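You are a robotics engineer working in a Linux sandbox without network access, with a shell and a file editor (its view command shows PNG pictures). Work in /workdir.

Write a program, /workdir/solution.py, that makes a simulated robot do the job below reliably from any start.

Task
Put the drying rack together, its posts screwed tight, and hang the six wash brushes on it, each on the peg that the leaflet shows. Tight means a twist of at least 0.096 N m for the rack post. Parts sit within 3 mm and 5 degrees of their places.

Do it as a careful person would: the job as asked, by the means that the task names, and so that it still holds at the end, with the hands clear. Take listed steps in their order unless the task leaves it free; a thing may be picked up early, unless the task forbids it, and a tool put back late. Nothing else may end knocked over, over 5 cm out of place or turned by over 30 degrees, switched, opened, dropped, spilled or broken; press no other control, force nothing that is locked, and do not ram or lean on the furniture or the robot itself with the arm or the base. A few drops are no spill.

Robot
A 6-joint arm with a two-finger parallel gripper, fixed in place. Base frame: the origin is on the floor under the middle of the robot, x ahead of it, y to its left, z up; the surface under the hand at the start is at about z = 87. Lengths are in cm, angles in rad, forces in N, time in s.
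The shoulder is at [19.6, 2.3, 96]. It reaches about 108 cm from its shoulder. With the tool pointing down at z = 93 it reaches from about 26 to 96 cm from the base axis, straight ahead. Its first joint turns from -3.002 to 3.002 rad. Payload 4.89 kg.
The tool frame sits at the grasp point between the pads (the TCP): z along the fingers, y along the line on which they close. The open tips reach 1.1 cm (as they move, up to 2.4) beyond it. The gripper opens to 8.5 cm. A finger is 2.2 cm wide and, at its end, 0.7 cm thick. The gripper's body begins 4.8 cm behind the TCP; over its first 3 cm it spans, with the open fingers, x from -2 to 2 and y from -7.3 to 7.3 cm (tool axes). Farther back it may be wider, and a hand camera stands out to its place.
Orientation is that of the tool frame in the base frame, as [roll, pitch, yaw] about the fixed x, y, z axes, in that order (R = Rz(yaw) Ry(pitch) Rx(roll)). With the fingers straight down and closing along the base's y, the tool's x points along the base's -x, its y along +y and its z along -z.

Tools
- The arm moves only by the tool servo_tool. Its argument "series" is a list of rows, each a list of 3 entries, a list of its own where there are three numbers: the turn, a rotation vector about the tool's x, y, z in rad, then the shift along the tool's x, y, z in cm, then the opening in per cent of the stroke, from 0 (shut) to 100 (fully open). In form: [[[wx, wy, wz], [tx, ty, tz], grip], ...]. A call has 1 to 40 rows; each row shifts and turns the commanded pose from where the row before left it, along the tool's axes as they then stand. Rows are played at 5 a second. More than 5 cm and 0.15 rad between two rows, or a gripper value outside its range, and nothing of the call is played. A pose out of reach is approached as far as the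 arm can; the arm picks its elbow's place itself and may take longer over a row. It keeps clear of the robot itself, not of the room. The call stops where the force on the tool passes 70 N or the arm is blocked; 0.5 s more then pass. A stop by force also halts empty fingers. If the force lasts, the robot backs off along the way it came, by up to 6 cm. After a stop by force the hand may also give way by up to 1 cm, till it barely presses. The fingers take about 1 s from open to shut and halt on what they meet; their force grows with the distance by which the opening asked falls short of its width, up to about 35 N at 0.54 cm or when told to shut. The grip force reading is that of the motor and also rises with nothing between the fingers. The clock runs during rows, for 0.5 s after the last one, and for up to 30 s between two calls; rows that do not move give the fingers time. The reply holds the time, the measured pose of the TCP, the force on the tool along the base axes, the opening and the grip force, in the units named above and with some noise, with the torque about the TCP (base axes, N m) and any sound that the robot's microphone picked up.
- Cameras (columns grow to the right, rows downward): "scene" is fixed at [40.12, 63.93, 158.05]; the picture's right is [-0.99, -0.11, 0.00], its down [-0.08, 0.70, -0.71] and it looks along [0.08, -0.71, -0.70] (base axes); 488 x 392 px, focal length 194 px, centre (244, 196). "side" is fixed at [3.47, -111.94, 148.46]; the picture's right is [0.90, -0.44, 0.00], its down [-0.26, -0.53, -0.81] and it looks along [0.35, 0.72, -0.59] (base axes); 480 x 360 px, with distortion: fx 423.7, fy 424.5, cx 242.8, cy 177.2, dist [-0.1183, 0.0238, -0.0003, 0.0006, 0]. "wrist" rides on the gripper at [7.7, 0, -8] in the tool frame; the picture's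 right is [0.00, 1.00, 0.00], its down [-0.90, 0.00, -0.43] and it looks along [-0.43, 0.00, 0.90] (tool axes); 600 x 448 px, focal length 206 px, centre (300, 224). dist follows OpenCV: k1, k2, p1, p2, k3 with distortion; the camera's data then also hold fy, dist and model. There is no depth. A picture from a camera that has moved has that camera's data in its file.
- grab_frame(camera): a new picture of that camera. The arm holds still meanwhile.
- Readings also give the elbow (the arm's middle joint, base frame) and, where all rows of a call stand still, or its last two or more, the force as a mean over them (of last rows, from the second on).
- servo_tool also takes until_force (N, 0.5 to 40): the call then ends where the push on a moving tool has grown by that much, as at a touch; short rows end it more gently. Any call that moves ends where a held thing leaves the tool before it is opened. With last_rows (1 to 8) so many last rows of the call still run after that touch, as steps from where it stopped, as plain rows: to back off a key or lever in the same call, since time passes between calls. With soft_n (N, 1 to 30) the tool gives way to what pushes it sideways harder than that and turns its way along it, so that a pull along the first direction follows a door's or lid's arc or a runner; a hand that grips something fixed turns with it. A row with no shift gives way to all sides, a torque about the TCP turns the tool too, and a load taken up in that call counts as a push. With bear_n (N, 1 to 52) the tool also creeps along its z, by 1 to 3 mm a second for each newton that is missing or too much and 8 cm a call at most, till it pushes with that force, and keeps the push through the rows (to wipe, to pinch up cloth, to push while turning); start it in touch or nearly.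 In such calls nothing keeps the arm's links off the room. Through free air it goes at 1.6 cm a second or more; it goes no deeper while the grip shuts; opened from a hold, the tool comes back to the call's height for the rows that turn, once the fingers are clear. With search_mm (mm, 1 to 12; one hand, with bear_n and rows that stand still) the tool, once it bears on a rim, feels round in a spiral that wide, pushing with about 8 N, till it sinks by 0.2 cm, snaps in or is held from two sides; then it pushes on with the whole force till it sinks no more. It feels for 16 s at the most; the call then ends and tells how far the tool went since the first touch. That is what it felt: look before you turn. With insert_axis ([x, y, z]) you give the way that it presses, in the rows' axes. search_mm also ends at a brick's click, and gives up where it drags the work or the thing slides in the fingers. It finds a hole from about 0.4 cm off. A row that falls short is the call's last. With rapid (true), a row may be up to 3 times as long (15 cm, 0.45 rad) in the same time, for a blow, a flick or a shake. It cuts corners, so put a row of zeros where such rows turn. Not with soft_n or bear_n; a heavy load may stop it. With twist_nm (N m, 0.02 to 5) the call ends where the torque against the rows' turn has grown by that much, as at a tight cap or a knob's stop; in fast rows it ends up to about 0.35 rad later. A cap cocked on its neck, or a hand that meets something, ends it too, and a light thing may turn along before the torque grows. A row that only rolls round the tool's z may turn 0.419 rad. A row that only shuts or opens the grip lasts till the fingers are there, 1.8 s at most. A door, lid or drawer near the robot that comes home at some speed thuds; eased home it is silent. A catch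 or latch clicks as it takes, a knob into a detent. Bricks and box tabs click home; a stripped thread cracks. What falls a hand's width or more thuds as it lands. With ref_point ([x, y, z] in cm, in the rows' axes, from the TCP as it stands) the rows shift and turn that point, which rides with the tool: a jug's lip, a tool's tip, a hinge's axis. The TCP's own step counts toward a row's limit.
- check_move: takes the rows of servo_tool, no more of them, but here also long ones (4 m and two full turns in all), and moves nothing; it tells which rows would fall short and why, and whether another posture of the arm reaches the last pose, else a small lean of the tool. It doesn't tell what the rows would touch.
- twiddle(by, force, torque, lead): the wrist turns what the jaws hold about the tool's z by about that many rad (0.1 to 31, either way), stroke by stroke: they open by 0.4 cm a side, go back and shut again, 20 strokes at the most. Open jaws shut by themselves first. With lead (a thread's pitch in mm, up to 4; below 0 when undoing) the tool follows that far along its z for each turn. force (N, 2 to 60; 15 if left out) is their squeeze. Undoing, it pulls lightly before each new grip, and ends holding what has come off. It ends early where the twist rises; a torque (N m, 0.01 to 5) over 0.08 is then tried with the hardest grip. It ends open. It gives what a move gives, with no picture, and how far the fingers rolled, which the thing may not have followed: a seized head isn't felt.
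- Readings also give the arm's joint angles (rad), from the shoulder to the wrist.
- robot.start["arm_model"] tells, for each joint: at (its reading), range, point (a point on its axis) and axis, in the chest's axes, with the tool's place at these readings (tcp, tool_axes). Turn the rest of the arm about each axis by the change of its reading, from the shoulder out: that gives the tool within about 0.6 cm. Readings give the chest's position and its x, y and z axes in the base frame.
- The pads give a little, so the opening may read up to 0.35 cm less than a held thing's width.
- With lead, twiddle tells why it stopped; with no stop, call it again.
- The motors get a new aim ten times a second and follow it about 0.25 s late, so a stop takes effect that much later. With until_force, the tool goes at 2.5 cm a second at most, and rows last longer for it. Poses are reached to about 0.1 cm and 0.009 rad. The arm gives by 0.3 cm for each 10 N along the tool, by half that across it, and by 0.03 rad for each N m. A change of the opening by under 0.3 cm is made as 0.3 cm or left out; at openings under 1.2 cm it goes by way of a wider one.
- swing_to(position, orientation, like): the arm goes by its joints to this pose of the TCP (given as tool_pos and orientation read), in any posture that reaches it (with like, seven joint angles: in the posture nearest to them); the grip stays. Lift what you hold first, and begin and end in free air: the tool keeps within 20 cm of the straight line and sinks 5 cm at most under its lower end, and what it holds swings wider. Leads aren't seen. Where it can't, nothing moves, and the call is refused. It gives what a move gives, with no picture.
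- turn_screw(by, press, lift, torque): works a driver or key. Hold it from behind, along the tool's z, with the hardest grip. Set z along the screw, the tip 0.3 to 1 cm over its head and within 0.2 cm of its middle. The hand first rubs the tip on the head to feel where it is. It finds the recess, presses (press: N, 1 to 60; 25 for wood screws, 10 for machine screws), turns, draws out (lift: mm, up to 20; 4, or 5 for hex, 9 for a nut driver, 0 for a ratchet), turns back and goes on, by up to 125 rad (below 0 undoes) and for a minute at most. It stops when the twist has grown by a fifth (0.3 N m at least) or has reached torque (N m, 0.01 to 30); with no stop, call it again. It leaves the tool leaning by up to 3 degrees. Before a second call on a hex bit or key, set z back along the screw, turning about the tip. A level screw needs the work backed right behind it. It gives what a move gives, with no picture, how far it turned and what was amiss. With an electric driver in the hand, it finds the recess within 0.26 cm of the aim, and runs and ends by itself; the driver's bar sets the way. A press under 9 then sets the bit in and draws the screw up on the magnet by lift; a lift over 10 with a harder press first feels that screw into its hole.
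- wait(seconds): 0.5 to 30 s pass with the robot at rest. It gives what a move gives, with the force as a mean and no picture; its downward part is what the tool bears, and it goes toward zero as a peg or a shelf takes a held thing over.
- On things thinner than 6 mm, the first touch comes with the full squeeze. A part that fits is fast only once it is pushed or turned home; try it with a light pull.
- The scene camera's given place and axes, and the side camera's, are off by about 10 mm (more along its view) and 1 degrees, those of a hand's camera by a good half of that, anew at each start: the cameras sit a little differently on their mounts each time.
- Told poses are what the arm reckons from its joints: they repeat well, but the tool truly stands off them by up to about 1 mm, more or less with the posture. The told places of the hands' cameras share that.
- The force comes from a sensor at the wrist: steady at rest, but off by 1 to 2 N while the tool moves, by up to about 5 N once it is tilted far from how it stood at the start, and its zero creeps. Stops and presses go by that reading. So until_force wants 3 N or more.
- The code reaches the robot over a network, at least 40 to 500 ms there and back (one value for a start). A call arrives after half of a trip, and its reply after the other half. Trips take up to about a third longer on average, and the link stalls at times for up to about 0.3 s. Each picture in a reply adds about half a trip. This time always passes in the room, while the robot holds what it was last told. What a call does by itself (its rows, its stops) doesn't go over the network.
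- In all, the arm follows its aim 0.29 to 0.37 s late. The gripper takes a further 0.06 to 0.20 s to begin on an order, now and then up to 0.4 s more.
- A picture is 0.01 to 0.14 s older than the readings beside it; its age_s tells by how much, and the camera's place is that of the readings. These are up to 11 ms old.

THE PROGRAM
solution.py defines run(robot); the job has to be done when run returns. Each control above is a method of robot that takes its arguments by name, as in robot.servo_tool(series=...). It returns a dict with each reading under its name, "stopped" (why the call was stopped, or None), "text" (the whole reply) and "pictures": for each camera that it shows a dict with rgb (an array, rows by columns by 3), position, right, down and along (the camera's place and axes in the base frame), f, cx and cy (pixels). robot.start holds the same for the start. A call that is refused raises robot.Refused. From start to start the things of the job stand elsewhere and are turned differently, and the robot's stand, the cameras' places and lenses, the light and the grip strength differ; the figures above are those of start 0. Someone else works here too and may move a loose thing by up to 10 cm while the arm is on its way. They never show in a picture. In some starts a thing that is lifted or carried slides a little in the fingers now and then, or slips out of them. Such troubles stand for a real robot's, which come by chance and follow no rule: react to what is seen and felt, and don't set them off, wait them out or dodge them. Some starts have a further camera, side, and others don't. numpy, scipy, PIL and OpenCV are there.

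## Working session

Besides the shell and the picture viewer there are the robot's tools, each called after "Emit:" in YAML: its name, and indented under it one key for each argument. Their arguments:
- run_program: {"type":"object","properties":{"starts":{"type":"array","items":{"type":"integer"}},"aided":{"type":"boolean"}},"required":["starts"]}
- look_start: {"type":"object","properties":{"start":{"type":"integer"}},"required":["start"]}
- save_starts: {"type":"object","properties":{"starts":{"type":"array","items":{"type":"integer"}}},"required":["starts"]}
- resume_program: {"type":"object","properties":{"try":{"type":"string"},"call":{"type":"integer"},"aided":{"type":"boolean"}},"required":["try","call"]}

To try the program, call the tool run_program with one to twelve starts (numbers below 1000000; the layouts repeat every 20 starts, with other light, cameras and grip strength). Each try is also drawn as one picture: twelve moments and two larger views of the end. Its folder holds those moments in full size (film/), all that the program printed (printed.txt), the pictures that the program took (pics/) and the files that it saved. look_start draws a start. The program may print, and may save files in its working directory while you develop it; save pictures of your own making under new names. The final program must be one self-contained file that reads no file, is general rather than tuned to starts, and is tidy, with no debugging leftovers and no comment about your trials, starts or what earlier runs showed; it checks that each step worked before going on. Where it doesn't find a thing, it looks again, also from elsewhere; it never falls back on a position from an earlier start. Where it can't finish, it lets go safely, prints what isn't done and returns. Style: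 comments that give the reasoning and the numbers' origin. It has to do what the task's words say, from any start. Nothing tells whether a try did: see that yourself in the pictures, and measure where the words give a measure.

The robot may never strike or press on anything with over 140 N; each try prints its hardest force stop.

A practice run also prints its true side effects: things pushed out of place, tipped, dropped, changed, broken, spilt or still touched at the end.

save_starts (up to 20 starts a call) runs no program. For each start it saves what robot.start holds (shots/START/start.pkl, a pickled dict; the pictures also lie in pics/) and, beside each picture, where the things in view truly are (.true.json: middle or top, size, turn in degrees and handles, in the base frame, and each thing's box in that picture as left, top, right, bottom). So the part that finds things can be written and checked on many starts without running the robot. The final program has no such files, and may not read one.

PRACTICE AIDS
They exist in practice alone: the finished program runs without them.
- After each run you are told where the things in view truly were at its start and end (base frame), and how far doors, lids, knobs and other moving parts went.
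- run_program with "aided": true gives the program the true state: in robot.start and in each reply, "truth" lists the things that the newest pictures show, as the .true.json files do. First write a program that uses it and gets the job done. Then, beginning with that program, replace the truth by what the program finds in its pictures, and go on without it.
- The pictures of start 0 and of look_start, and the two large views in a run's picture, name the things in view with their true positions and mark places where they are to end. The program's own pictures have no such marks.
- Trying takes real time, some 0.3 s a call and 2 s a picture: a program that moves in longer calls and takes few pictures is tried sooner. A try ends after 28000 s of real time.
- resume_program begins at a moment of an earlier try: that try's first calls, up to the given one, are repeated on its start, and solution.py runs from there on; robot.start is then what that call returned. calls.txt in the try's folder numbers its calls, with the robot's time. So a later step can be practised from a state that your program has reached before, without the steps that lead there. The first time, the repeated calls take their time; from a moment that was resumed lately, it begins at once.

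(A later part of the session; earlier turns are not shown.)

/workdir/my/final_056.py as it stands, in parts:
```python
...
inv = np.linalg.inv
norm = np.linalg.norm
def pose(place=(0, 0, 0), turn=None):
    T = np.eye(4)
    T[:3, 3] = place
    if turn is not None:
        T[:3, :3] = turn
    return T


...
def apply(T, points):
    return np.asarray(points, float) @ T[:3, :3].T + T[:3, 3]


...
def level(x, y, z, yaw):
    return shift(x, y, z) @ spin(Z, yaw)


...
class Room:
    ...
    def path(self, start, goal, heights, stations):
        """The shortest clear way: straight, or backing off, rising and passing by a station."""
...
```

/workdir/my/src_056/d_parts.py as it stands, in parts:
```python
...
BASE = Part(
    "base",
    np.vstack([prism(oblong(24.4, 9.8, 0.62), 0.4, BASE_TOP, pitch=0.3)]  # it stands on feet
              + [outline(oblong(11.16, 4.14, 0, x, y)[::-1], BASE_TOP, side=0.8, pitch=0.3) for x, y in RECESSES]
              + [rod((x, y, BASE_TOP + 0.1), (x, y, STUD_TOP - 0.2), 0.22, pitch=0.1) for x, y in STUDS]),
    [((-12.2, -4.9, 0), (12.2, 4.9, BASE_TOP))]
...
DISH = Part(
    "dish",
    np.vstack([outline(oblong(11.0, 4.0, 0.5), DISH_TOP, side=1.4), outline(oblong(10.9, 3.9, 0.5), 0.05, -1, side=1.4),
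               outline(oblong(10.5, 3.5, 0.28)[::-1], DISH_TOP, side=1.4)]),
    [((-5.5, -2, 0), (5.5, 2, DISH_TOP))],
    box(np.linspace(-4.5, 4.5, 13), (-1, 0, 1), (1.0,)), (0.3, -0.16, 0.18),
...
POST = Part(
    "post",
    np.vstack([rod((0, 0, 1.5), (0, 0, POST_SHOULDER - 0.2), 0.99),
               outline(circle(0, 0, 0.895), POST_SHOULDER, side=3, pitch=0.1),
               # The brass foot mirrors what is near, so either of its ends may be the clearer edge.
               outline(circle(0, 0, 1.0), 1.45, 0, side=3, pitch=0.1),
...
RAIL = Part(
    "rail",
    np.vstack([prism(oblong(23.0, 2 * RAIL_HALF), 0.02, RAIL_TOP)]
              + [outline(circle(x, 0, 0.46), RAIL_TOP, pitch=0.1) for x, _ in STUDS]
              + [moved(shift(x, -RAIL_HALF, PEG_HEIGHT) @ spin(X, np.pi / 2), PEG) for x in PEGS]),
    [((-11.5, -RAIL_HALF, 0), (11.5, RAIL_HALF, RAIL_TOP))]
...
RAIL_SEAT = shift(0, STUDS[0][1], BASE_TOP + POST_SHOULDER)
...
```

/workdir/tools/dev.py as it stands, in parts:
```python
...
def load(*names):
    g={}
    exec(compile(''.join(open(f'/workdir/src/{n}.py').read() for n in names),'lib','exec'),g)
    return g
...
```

```bash
cd /workdir && grep -n "SEAT\|PEGS\|STUDS\|EYE_PLAY" src/d_parts.py | head -20; cat > tools/t96.py <<'EOF'
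import sys,numpy as np
sys.path.insert(0,'/workdir/my')
import final_056 as S
np.set_printoptions(precision=2,suppress=True,linewidth=200)
# base; dishes; rail; six brushes; posts  (x y z yaw)
R={
345:"43.0 -64.2 88.6 -99;42.3 -58.3 89.1 -99;40.4 -69.7 89.1 -99;43.9 -64.4 106.6 -99;44.0 -54.8 99.6 -99;43.5 -58.6 99.8 -100;43.1 -62.3 100.0 -99;42.3 -66.1 100.2 -99;41.8 -69.7 100.4 -99;41.0 -73.6 100.6 -99;46.7 -57.1 98.4 0;44.3 -72.1 98.4 0",
346:"54.8 -57.5 88.6 -92;53.3 -51.7 89.1 -92;53.0 -63.2 89.1 -92;55.7 -57.5 106.6 -92;54.8 -48.0 99.6 -94;54.9 -51.7 99.8 -91;54.6 -55.5 100.0 -93;54.4 -59.4 100.2 -92;54.4 -63.1 100.4 -92;54.2 -66.9 100.6 -91;57.6 -50.0 98.4 0;57.1 -65.2 98.4 0",
347:"45.3 -64.3 88.6 -92;43.7 -58.5 89.1 -92;43.3 -70.0 89.1 -92;46.2 -64.4 106.6 -92;45.1 -54.9 99.6 -94;44.8 -58.6 99.8 -89;45.0 -62.5 100.0 -90;44.6 -66.2 100.2 -92;44.7 -70.0 100.4 -91;44.3 -73.9 100.6 -93;48.0 -56.8 98.4 0;47.5 -72.0 98.4 0",
348:"49.9 -53.6 88.6 -90;48.3 -47.9 89.1 -90;48.2 -59.5 89.1 -90;50.8 -53.6 106.6 -90;49.5 -44.2 99.6 -90;49.5 -47.9 99.8 -90;49.6 -51.7 100.0 -90;49.5 -55.6 100.2 -90;49.5 -59.3 100.4 -90;49.2 -63.2 100.6 -91;52.5 -46.1 98.4 0;52.4 -61.3 98.4 0",
349:"35.3 -63.2 88.6 -134;38.2 -57.9 89.1 -134;30.1 -66.2 89.1 -134;36.0 -63.8 106.6 -134;41.6 -56.1 99.6 -133;39.0 -58.9 99.8 -135;36.3 -61.5 100.0 -134;33.8 -64.4 100.2 -135;31.1 -67.1 100.4 -134;28.3 -69.8 100.6 -134;42.4 -59.5 98.4 0;31.8 -70.4 98.4 0",
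350:"78.5 -29.6 88.6 -93;77.2 -23.7 89.1 -93;76.6 -35.3 89.1 87;79.5 -29.7 106.6 -93;78.7 -20.1 99.6 -93;78.5 -23.9 99.8 -93;78.3 -27.6 100.0 -93;78.3 -31.6 100.2 -93;78.0 -35.2 100.4 -93;77.7 -39.2 100.6 -93;81.4 -22.2 98.4 0;80.7 -37.3 98.4 0",
351:"78.3 -24.4 88.6 -83;75.9 -18.9 89.1 -83;77.4 -30.4 89.1 -83;79.2 -24.3 106.6 -83;76.7 -15.0 99.6 -82;77.3 -18.8 99.8 -83;77.6 -22.6 100.0 -83;78.1 -26.4 100.2 -83;78.7 -30.2 100.4 -83;79.1 -33.9 100.6 -82;79.8 -16.5 98.4 0;81.8 -31.6 98.4 0",
352:"38.0 -68.4 88.6 -137;41.2 -63.2 89.1 43;32.6 -71.1 89.1 -137;38.6 -69.1 106.6 -137;44.7 -61.6 99.6 -137;41.9 -64.3 99.8 -137;39.1 -66.8 100.0 -137;36.3 -69.4 100.2 -137;33.6 -72.1 100.4 -137;30.7 -74.6 100.6 -137;45.3 -65.0 98.4 0;34.2 -75.4 98.4 0",
353:"47.8 -51.3 88.6 -91;46.2 -45.5 89.1 -91;46.0 -57.1 89.1 -91;48.7 -51.3 106.6 -91;47.4 -41.8 99.7 -91;47.4 -45.6 99.9 -91;47.3 -49.3 100.1 -91;47.2 -53.2 100.3 -91;47.3 -57.0 100.5 -91;47.0 -60.8 100.7 -91;50.4 -43.7 98.4 0;50.1 -58.9 98.4 0",
354:"46.1 -63.5 88.6 -85;43.9 -57.9 89.1 -85;45.0 -69.4 89.1 -85;47.0 -63.4 106.6 -85;44.7 -54.1 99.6 -84;45.3 -57.9 99.8 -85;45.7 -61.7 100.0 -85;46.0 -65.5 100.2 -85;46.4 -69.3 100.4 -85;46.5 -73.0 100.6 -85;48.0 -55.7 98.4 0;49.3 -70.9 98.4 0",
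355:"43.5 -63.7 88.6 -77;40.5 -58.4 89.1 -77;43.1 -69.8 89.1 -77;44.3 -63.5 106.6 -77;40.9 -54.5 99.6 -77;41.9 -58.2 99.8 -77;42.6 -62.0 100.0 -77;43.5 -65.6 100.2 -77;44.4 -69.3 100.4 -77;45.1 -73.2 100.6 -77;44.2 -55.8 98.4 0;47.6 -70.6 98.4 0",
356:"47.4 -62.4 88.6 -83;44.9 -56.9 89.1 -83;46.4 -68.4 89.1 -83;48.3 -62.3 106.6 -83;45.7 -53.1 99.6 -82;46.2 -56.8 99.8 -83;46.8 -60.5 100.0 -83;47.2 -64.3 100.2 -82;48.0 -68.1 100.4 -83;47.9 -72.0 100.6 -83;48.9 -54.6 98.4 0;50.8 -69.6 98.4 0",
}
def report(R):
  for n,s in R.items():
    a=np.array([[float(x) for x in p.split()] for p in s.split(';')])
    B=S.level(a[0,0],a[0,1],87,np.radians(a[0,3])); B=B@S.pose(-S.BASE.middle*(1,1,0))
    want=[S.apply(T,S.DISH.middle) for T in S.DISH_SEATS]+[S.apply(S.RAIL_SEAT,S.RAIL.middle)]+[S.apply(S.RAIL_SEAT@T,b.middle) for T,b in zip(S.BRUSH_SEATS,S.BRUSHES)]+[S.apply(T,S.POST.middle) for T in S.POST_SEATS]
    e=S.apply(S.inv(B),a[1:,:3])-np.array(want)
    print(n,'dish',np.linalg.norm(e[:2],axis=1),'rail',np.linalg.norm(e[2]).round(2),'posts',np.linalg.norm(e[9:],axis=1),'brush y',e[3:9,1],'z',e[3:9,2].mean().round(2),'max',np.linalg.norm(e[3:9],axis=1).max().round(2),'yaw',np.abs((a[1:10,3]-a[0,3]+90)%180-90).max())
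if __name__=='__main__': report(R)
EOF
python3 tools/t96.py
```

```text
61:STUDS = ((-7.6, 2.4), (7.6, 2.4))
67:              + [rod((x, y, BASE_TOP + 0.1), (x, y, STUD_TOP - 0.2), 0.22, pitch=0.1) for x, y in STUDS]),
69:    + [((x - 0.25, y - 0.25, BASE_TOP), (x + 0.25, y + 0.25, STUD_TOP)) for x, y in STUDS],
120:PEGS = [(k - 2.5) * 3.8 for k in range(6)]
126:              + [outline(circle(x, 0, 0.46), RAIL_TOP, pitch=0.1) for x, _ in STUDS]
127:              + [moved(shift(x, -RAIL_HALF, PEG_HEIGHT) @ spin(X, np.pi / 2), PEG) for x in PEGS]),
129:    + [((x - 0.2, -RAIL_HALF - PEG_LENGTH, 0.6), (x + 0.2, -RAIL_HALF, 1.0)) for x in PEGS],
173:DISH_SEATS = [shift(x, y, RECESS_FLOOR) for x, y in RECESSES]
174:POST_SEATS = [shift(x, y, BASE_TOP) for x, y in STUDS]
175:RAIL_SEAT = shift(0, STUDS[0][1], BASE_TOP + POST_SHOULDER)
178:BRUSH_SEATS = [pose((x, -RAIL_HALF - PEG_LENGTH / 2 - 0.12, PEG_HEIGHT), np.c_[Z, -X, -Y]) for x in PEGS]
179:EYE_PLAY = 0.3  # cm by which a brush's eye hangs below the middle of its peg
345 dish [0.13 0.06] rail 0.09 posts [0.14 0.12] brush y [-0.01  0.09  0.27  0.08  0.15 -0.03] z -0.37 max 0.46 yaw 1.0
346 dish [0.08 0.12] rail 0.06 posts [0.14 0.17] brush y [0.14 0.37 0.2  0.14 0.27 0.2 ] z -0.37 max 0.53 yaw 2.0
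347 dish [0.13 0.12] rail 0.09 posts [0.04 0.07] brush y [-0.06 -0.23  0.11 -0.16  0.07 -0.19] z -0.37 max 0.44 yaw 3.0
348 dish [0.15 0.11] rail 0.05 posts [0.22 0.14] brush y [ 0.07  0.07  0.17  0.07  0.07 -0.23] z -0.37 max 0.45 yaw 1.0
349 dish [0.12 0.07] rail 0.09 posts [0.14 0.08] brush y [0.07 0.14 0.01 0.22 0.16 0.02] z -0.37 max 0.43 yaw 1.0
350 dish [0.11 0.11] rail 0.16 posts [0.12 0.2 ] brush y [0.17 0.17 0.17 0.37 0.26 0.17] z -0.37 max 0.54 yaw 0.0
351 dish [0.07 0.1 ] rail 0.06 posts [0.08 0.2 ] brush y [ 0.03  0.16 -0.01  0.03  0.16  0.11] z -0.37 max 0.42 yaw 1.0
352 dish [0.13 0.05] rail 0.08 posts [0.11 0.14] brush y [0.07 0.13 0.05 0.04 0.18 0.03] z -0.37 max 0.41 yaw 0.0
353 dish [0.06 0.06] rail 0.05 posts [0.08 0.05] brush y [-0.1  -0.03 -0.06 -0.1   0.07 -0.16] z -0.27 max 0.32 yaw 0.0
354 dish [0.06 0.1 ] rail 0.06 posts [0.17 0.15] brush y [-0.11  0.16  0.23  0.2   0.26  0.04] z -0.37 max 0.47 yaw 1.0
355 dish [0.07 0.1 ] rail 0.03 posts [0.08 0.06] brush y [ 0.01  0.15 -0.02  0.04  0.09 -0.11] z -0.37 max 0.4 yaw 0.0
356 dish [0.13 0.06] rail 0.06 posts [0.06 0.1 ] brush y [-0.08 -0.04  0.11  0.04  0.37 -0.2 ] z -0.37 max 0.52 yaw 1.0
```

View /workdir/runs/056_start347/film.png

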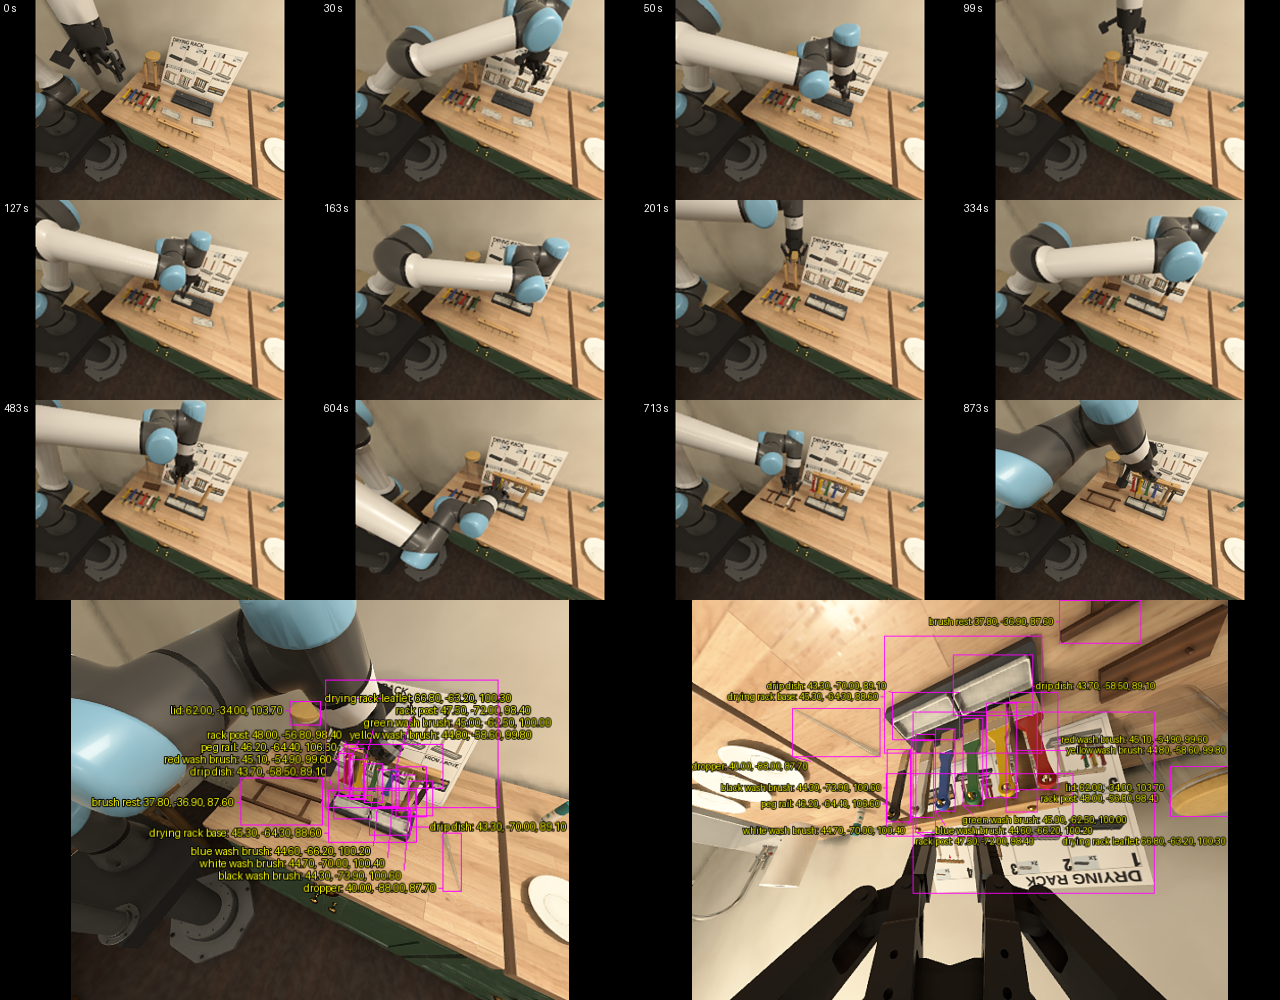

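```bash
cd /workdir && sed -n 112,215p src/d_parts.py; ls my | head -80
```

```text
HOLDER = Part(
    "holder", prism(oblong(12.0, 5.6), 0, HOLDER_TOP),
    [((-6, -2.8, 0), (6, 2.8, HOLDER_TOP)), ((-3.5, -0.3, 0), (3.5, 0.3, 2.3))],
    box(np.linspace(-5.3, 5.3, 11), (-2, 2), (HOLDER_TOP,)), (-0.85, 0.155, -0.1), even=True, grain=0.3)

# Rail: origin under the middle of the bar, x along it, the pegs pointing to -y. A finger fits
# between two pegs.
RAIL_TOP, RAIL_HALF, PEG_HEIGHT, PEG_LENGTH = 1.6, 1.2, 0.8, 3.1
PEGS = [(k - 2.5) * 3.8 for k in range(6)]
PEG = np.vstack([rod((0, 0, 0.3), (0, 0, 2.5), 0.19), rod((0, 0, 2.75), (0, 0, 3.07), 0.29, 0.12, pitch=0.1),
                 outline(circle(0, 0, 0.29), 2.73, side=0.5, pitch=0.12)])
RAIL = Part(
    "rail",
    np.vstack([prism(oblong(23.0, 2 * RAIL_HALF), 0.02, RAIL_TOP)]
              + [outline(circle(x, 0, 0.46), RAIL_TOP, pitch=0.1) for x, _ in STUDS]
              + [moved(shift(x, -RAIL_HALF, PEG_HEIGHT) @ spin(X, np.pi / 2), PEG) for x in PEGS]),
    [((-11.5, -RAIL_HALF, 0), (11.5, RAIL_HALF, RAIL_TOP))]
    + [((x - 0.2, -RAIL_HALF - PEG_LENGTH, 0.6), (x + 0.2, -RAIL_HALF, 1.0)) for x in PEGS],
    box(np.linspace(-6, 6, 13), (-0.6, 0, 0.6), (RAIL_TOP,)), (0.14, 0.01, -0.06),
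    [Grip((x, 0, 0.28), 2.4, 4.0, lean, flip) for x in (0, 3.8, -3.8) for lean in (0, 0.25, -0.25) for flip in FLIPS],
    [np.eye(4), shift(z=RAIL_HALF) @ spin(X, -np.pi / 2)])

# Brush: origin in the middle of its eye, x from the bristles to the eye, z through the flat side.
# At first the brushes lie across the two bars of a rest.
BRUSH_HALF, EYE_RADIUS, ON_REST = 0.33, 0.51, 1.55
REST_BARS = [((x - 0.5, -2.2, -ON_REST), (x + 0.5, 2.2, -0.35)) for x in (-1.15, -9.65)]


def brush(colour, width, length, tint):
    end, half = 0.94 - length, width / 2
    root, ferrule = end + 2.78, end + 4.62
    flank = np.array([(ferrule, half - 0.03), (ferrule + 0.55, half - 0.03), (ferrule + 2.05, 0.63),
                      (-4.5, 0.685), (-2.05, 0.59), (-0.52, 0.72)])
    handle = np.vstack([flank * (1, -1), arc(0, 0, 0.87, -2.2, 2.2)[1:-1], flank[::-1]])
    bristles = [(root, half - 0.04), (end, half - 0.06), (end, 0.06 - half), (root, 0.04 - half)]
    edges = [prism(handle, -BRUSH_HALF, BRUSH_HALF, closed=False, pitch=0.15),
             prism(circle(0, 0, EYE_RADIUS)[::-1], -BRUSH_HALF, BRUSH_HALF, pitch=0.08),
             outline(bristles, 0.1, closed=False)]
    for turn in (np.eye(4), spin(X, np.pi)):  # the ferrule's ends on each face and flank, and the handle's end
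        edges += [moved(turn, outline([(x, -half), (x, half)], 0.31, closed=False)) for x in (root, ferrule)]
        edges += [moved(turn @ spin(X, np.pi / 2), outline([(x, -0.27), (x, 0.27)], y, closed=False, pitch=0.1))
                  for x, y in ((root, half), (ferrule, half), (0.87, 0))]
    boxes = [((ferrule + 1.3, -0.7, -BRUSH_HALF), (0.9, 0.7, BRUSH_HALF)),
             ((end, -half, -BRUSH_HALF), (ferrule + 1.3, half, BRUSH_HALF))]
    # The handle's belly is gripped with a lean: hanging it, the hand then points a little down,
    # which keeps the wrist off its straight, singular posture. On the table the tips go less deep.
    grips = [Grip((x, 0, low), 1.37, 2.7, lean)
             for x in (-4.5, -3.0) for low in (-0.88, -0.2) for lean in (0.35, 0.5, 0.2, 0.65)]
    grips += [Grip((x, 0, -0.2), 1.37, 2.7, lean, flip)
              for x in (-4.5, -2.2) for lean in (0, -0.35, 0.35) for flip in FLIPS]
    paint = box(np.linspace(ferrule + 0.5, -1, 20), (-0.25, 0.25), (0,))
    return Part(colour + " brush", np.vstack(edges), boxes, paint, tint, grips,
                [shift(z=BRUSH_HALF), shift(z=1.0) @ spin(X, np.pi / 2)])


# In the order in which the leaflet shows them on the pegs, from left to right: widest first.
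BRUSHES = [brush("red", 3.4, 15.1, (-0.75, 1.05, 0.02)), brush("yellow", 3.0, 14.7, (-0.42, 0.04, -1.4)),
           brush("green", 2.6, 14.3, (-0.6, -0.78, -0.26)), brush("blue", 2.2, 13.9, (-0.58, -0.67, 0.78)),
           brush("white", 1.8, 13.5, (0.3, -0.14, 0.14)), brush("black", 1.4, 13.1, (-1.15, -0.11, 0.16))]

# Seats in the base's axes.
DISH_SEATS = [shift(x, y, RECESS_FLOOR) for x, y in RECESSES]
POST_SEATS = [shift(x, y, BASE_TOP) for x, y in STUDS]
RAIL_SEAT = shift(0, STUDS[0][1], BASE_TOP + POST_SHOULDER)
# Seats in the rail's axes: eye up, flat side to the front, and half way along the peg, as in the
# leaflet. The brushes' weight tips the rail, which swings them back a little: hence the 0.12 cm.
BRUSH_SEATS = [pose((x, -RAIL_HALF - PEG_LENGTH / 2 - 0.12, PEG_HEIGHT), np.c_[Z, -X, -Y]) for x in PEGS]
EYE_PLAY = 0.3  # cm by which a brush's eye hangs below the middle of its peg
c.png
d.png
dry_a.txt
dry_b.txt
dry_c.txt
final_041.py
final_049.py
final_053.py
final_056.py
leaf.png
m330.png
m331.png
m334.png
m_side_0.png
m_side_1.png
m_wrist_0.png
m_wrist_1.png
m_wrist_2.png
o.png
o2.png
p1.png
p2.png
p3.png
p4.png
posts.pkl
s.png
src_017
src_018
src_019
src_024
src_032
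src_039
src_041
src_049
src_053
src_056
t74.png
t82.txt
t85.pkl
v322.png
z.png
```

```bash
cd /workdir && for r in runs/03[5-9]* runs/04* runs/05[36]*; do n=$(grep -v "^#" $r/printed.txt | grep -c "post stopped"); [ "$n" != 0 ] && echo "$r $(grep -v '^#' $r/printed.txt | grep 'post stopped' | tr '\n' ';')"; done; ls -d runs/03[5-9]* runs/04* runs/05[36]* | wc -l; cat tools/sheet.py; sed -n 50,125p runs/056_start349/calls.txt | tr '\n' ';'; ls runs/056_start349/pics | grep png | tr '\n' ' '
```

```text
runs/036_start304 right post: the post stopped 1.2 cm over its seat;right post: the post stopped 1.4 cm over its seat;
runs/041_start329 left post: the post stopped 1.1 cm over its seat;
runs/049_start331 left post: the post stopped 1.2 cm over its seat;
runs/056_start348 left post: the post stopped 1.1 cm over its seat;
runs/056_start349 left post: the post stopped 1.3 cm over its seat;
59
import sys,glob,json
from PIL import Image, ImageDraw
run=glob.glob('/workdir/runs/%s*'%sys.argv[1])[0]; a,b=int(sys.argv[2]),int(sys.argv[3])
fs=sorted(glob.glob(run+'/pics/*_wrist.png'))
num=lambda f:int(f.split('/')[-1][:3])
sel=[f for f in fs if a<=num(f)<=b]
W=4
im=Image.new('RGB',(400*W,299*((len(sel)+W-1)//W)))
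for i,f in enumerate(sel):
    t=Image.open(f).resize((400,299)); d=ImageDraw.Draw(t); j=json.load(open(f[:-4]+'.json'))
    d.text((4,4),'%d %s'%(num(f),[round(v,1) for v in j['position']]),fill=(255,255,0))
    im.paste(t,(400*(i%W),299*(i//W)))
im.save(sys.argv[4]); print([num(f) for f in fs])
50 124.6 s servo_tool;51 124.8 s grab_frame;52 126.3 s servo_tool;53 129.1 s servo_tool;54 131.4 s servo_tool;55 133.0 s servo_tool;56 133.1 s grab_frame;57 135.5 s servo_tool;58 135.6 s grab_frame;59 137.9 s servo_tool;60 138.1 s grab_frame;61 140.3 s servo_tool;62 143.4 s servo_tool;63 145.0 s servo_tool;64 147.0 s servo_tool;65 147.1 s grab_frame;66 149.2 s servo_tool;67 152.3 s servo_tool;68 152.4 s grab_frame;69 154.0 s servo_tool;70 157.6 s servo_tool;71 159.1 s servo_tool;72 161.5 s servo_tool;73 161.7 s grab_frame;74 167.4 s servo_tool;75 167.5 s grab_frame;76 169.6 s servo_tool;77 169.7 s grab_frame;78 171.7 s servo_tool;79 175.0 s servo_tool;80 176.4 s servo_tool;81 177.6 s servo_tool;82 244.9 s twiddle;83 282.1 s twiddle;84 283.5 s servo_tool;85 286.1 s servo_tool;86 290.5 s servo_tool;87 290.6 s grab_frame;88 296.8 s servo_tool;89 296.9 s grab_frame;90 298.5 s servo_tool;91 302.1 s servo_tool;92 303.9 s servo_tool;93 306.3 s servo_tool;94 306.4 s grab_frame;95 312.2 s servo_tool;96 312.3 s grab_frame;97 314.5 s servo_tool;98 314.6 s grab_frame;99 316.8 s servo_tool;100 318.0 s servo_tool;101 320.6 s servo_tool;102 324.2 s servo_tool;103 325.7 s servo_tool;104 329.3 s servo_tool;105 330.8 s servo_tool;106 334.4 s servo_tool;107 335.9 s servo_tool;108 337.3 s servo_tool;109 338.5 s servo_tool;110 338.6 s grab_frame;111 340.9 s servo_tool;112 341.0 s grab_frame;113 343.2 s servo_tool;114 344.4 s servo_tool;115 345.6 s servo_tool;116 348.8 s servo_tool;117 350.4 s servo_tool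;118 351.6 s servo_tool;119 418.2 s twiddle;120 456.1 s twiddle;121 457.5 s servo_tool;122 460.1 s servo_tool;123 465.6 s servo_tool;124 465.7 s grab_frame;125 467.7 s servo_tool;000_scene.png 000_side.png 000_wrist.png 002_wrist.png 005_wrist.png 007_wrist.png 010_wrist.png 013_wrist.png 016_wrist.png 018_wrist.png 022_wrist.png 024_wrist.png 027_wrist.png 035_wrist.png 037_wrist.png 040_wrist.png 044_wrist.png 050_wrist.png 053_wrist.png 055_wrist.png 064_wrist.png 066_wrist.png 072_wrist.png 074_wrist.png 077_wrist.png 083_wrist.png 086_wrist.png 092_wrist.png 095_wrist.png 097_wrist.png 110_wrist.png 112_wrist.png 118_wrist.png 120_wrist.png 123_wrist.png 136_wrist.png 138_wrist.png 152_wrist.png 155_wrist.png 160_wrist.png 164_wrist.png 166_wrist.png 172_wrist.png 177_wrist.png 182_wrist.png 184_wrist.png 186_wrist.png 193_wrist.png 199_wrist.png 201_wrist.png 207_wrist.png 209_wrist.png 211_wrist.png 218_wrist.png 225_wrist.png 227_wrist.png 232_wrist.png 234_wrist.png 236_wrist.png 243_wrist.png 245_wrist.png 250_wrist.png 252_wrist.png 254_wrist.png 261_wrist.png 267_wrist.png 269_wrist.png 274_wrist.png 277_wrist.png 279_wrist.png 285_wrist.png 287_wrist.png 292_wrist.png 294_wrist.png 296_wrist.png 303_wrist.png 310_wrist.png 312_wrist.png 319_wrist.png 321_wrist.png 323_wrist.png 325_wrist.png 327_wrist.png 329_wrist.png 331_wrist.png 333_wrist.png 
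```

```bash
cd /workdir && python3 - <<'EOF'
from PIL import Image
fs=['095','097','110','112']
im=Image.new('RGB',(1200,896))
for i,f in enumerate(fs):
    t=Image.open('runs/056_start349/pics/%s_wrist.png'%f).crop((180,120,420,299)).resize((600,448),Image.LANCZOS)
    im.paste(t,(600*(i%2),448*(i//2)))
im.save('my/p349.png')
EOF
```

```text
(no output)
```

View /workdir/my/p349.png

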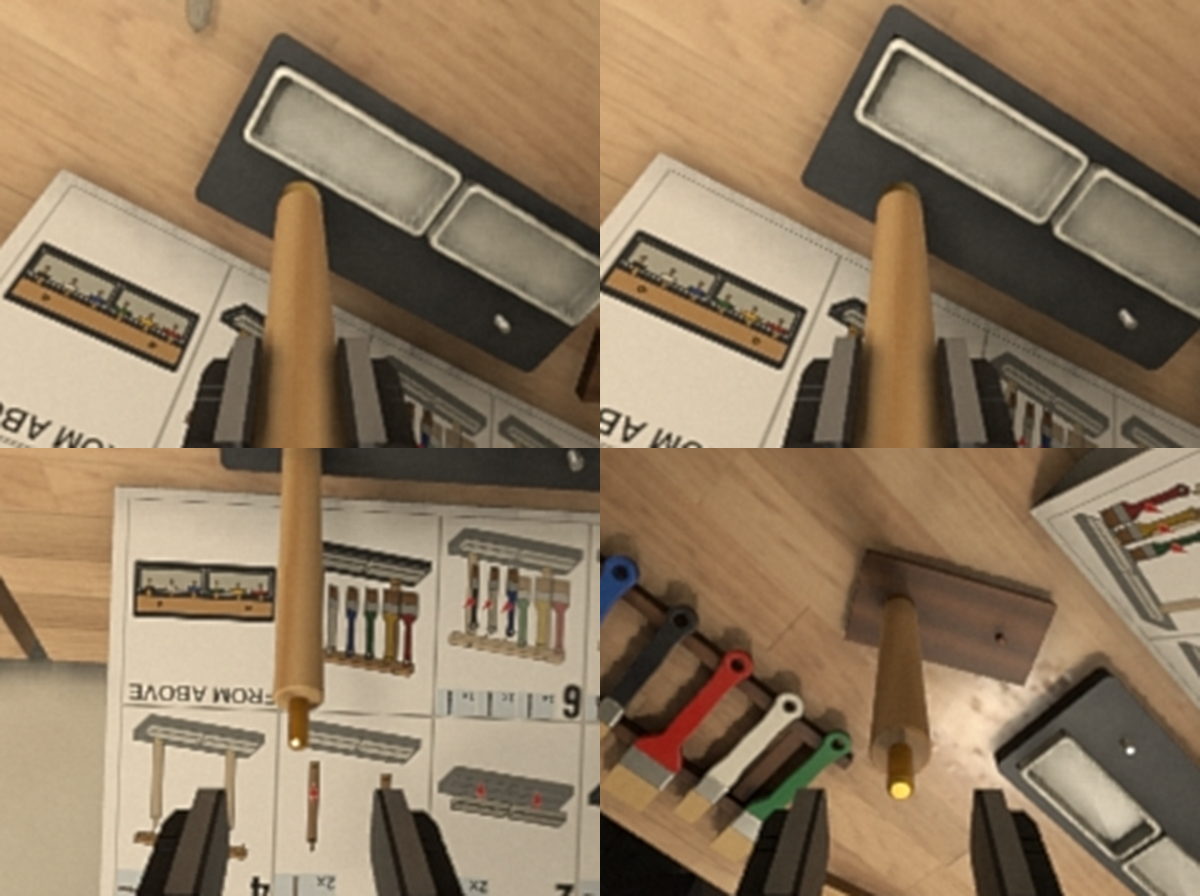

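```bash
cd /workdir && python3 - <<'EOF'
from PIL import Image
import json
fs=['120','123','136','138']
im=Image.new('RGB',(1200,896))
for i,f in enumerate(fs):
    t=Image.open('runs/056_start349/pics/%s_wrist.png'%f).crop((200,150,400,299)).resize((600,448),Image.LANCZOS)
    im.paste(t,(600*(i%2),448*(i//2))); j=json.load(open('runs/056_start349/pics/%s_wrist.json'%f)); print(f,j['position'],j['along'])
im.save('my/p349.png')
EOF
```

```text
120 [35.64, -53.04, 115.49] [0.3106, -0.2926, -0.9044]
123 [36.67, -54.04, 113.92] [0.3186, -0.2957, -0.9006]
136 [35.65, -52.95, 115.41] [0.3165, -0.2966, -0.901]
138 [36.63, -53.89, 113.82] [0.322, -0.3025, -0.8971]
```

View /workdir/my/p349.png

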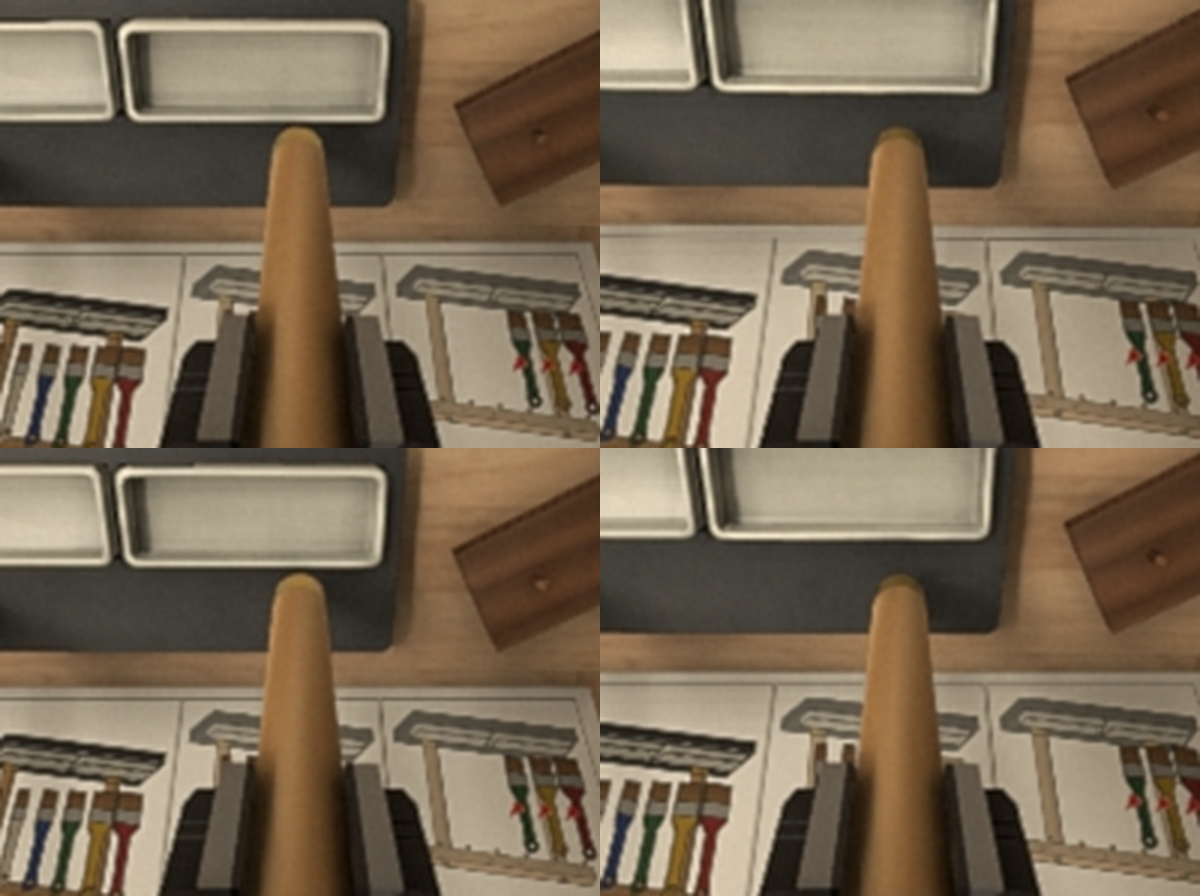

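```bash
cd /workdir && md5sum solution.py my/final_056.py
```

```text
402ede23faecf859c233f78a33c708ed  solution.py
402ede23faecf859c233f78a33c708ed  my/final_056.py
```

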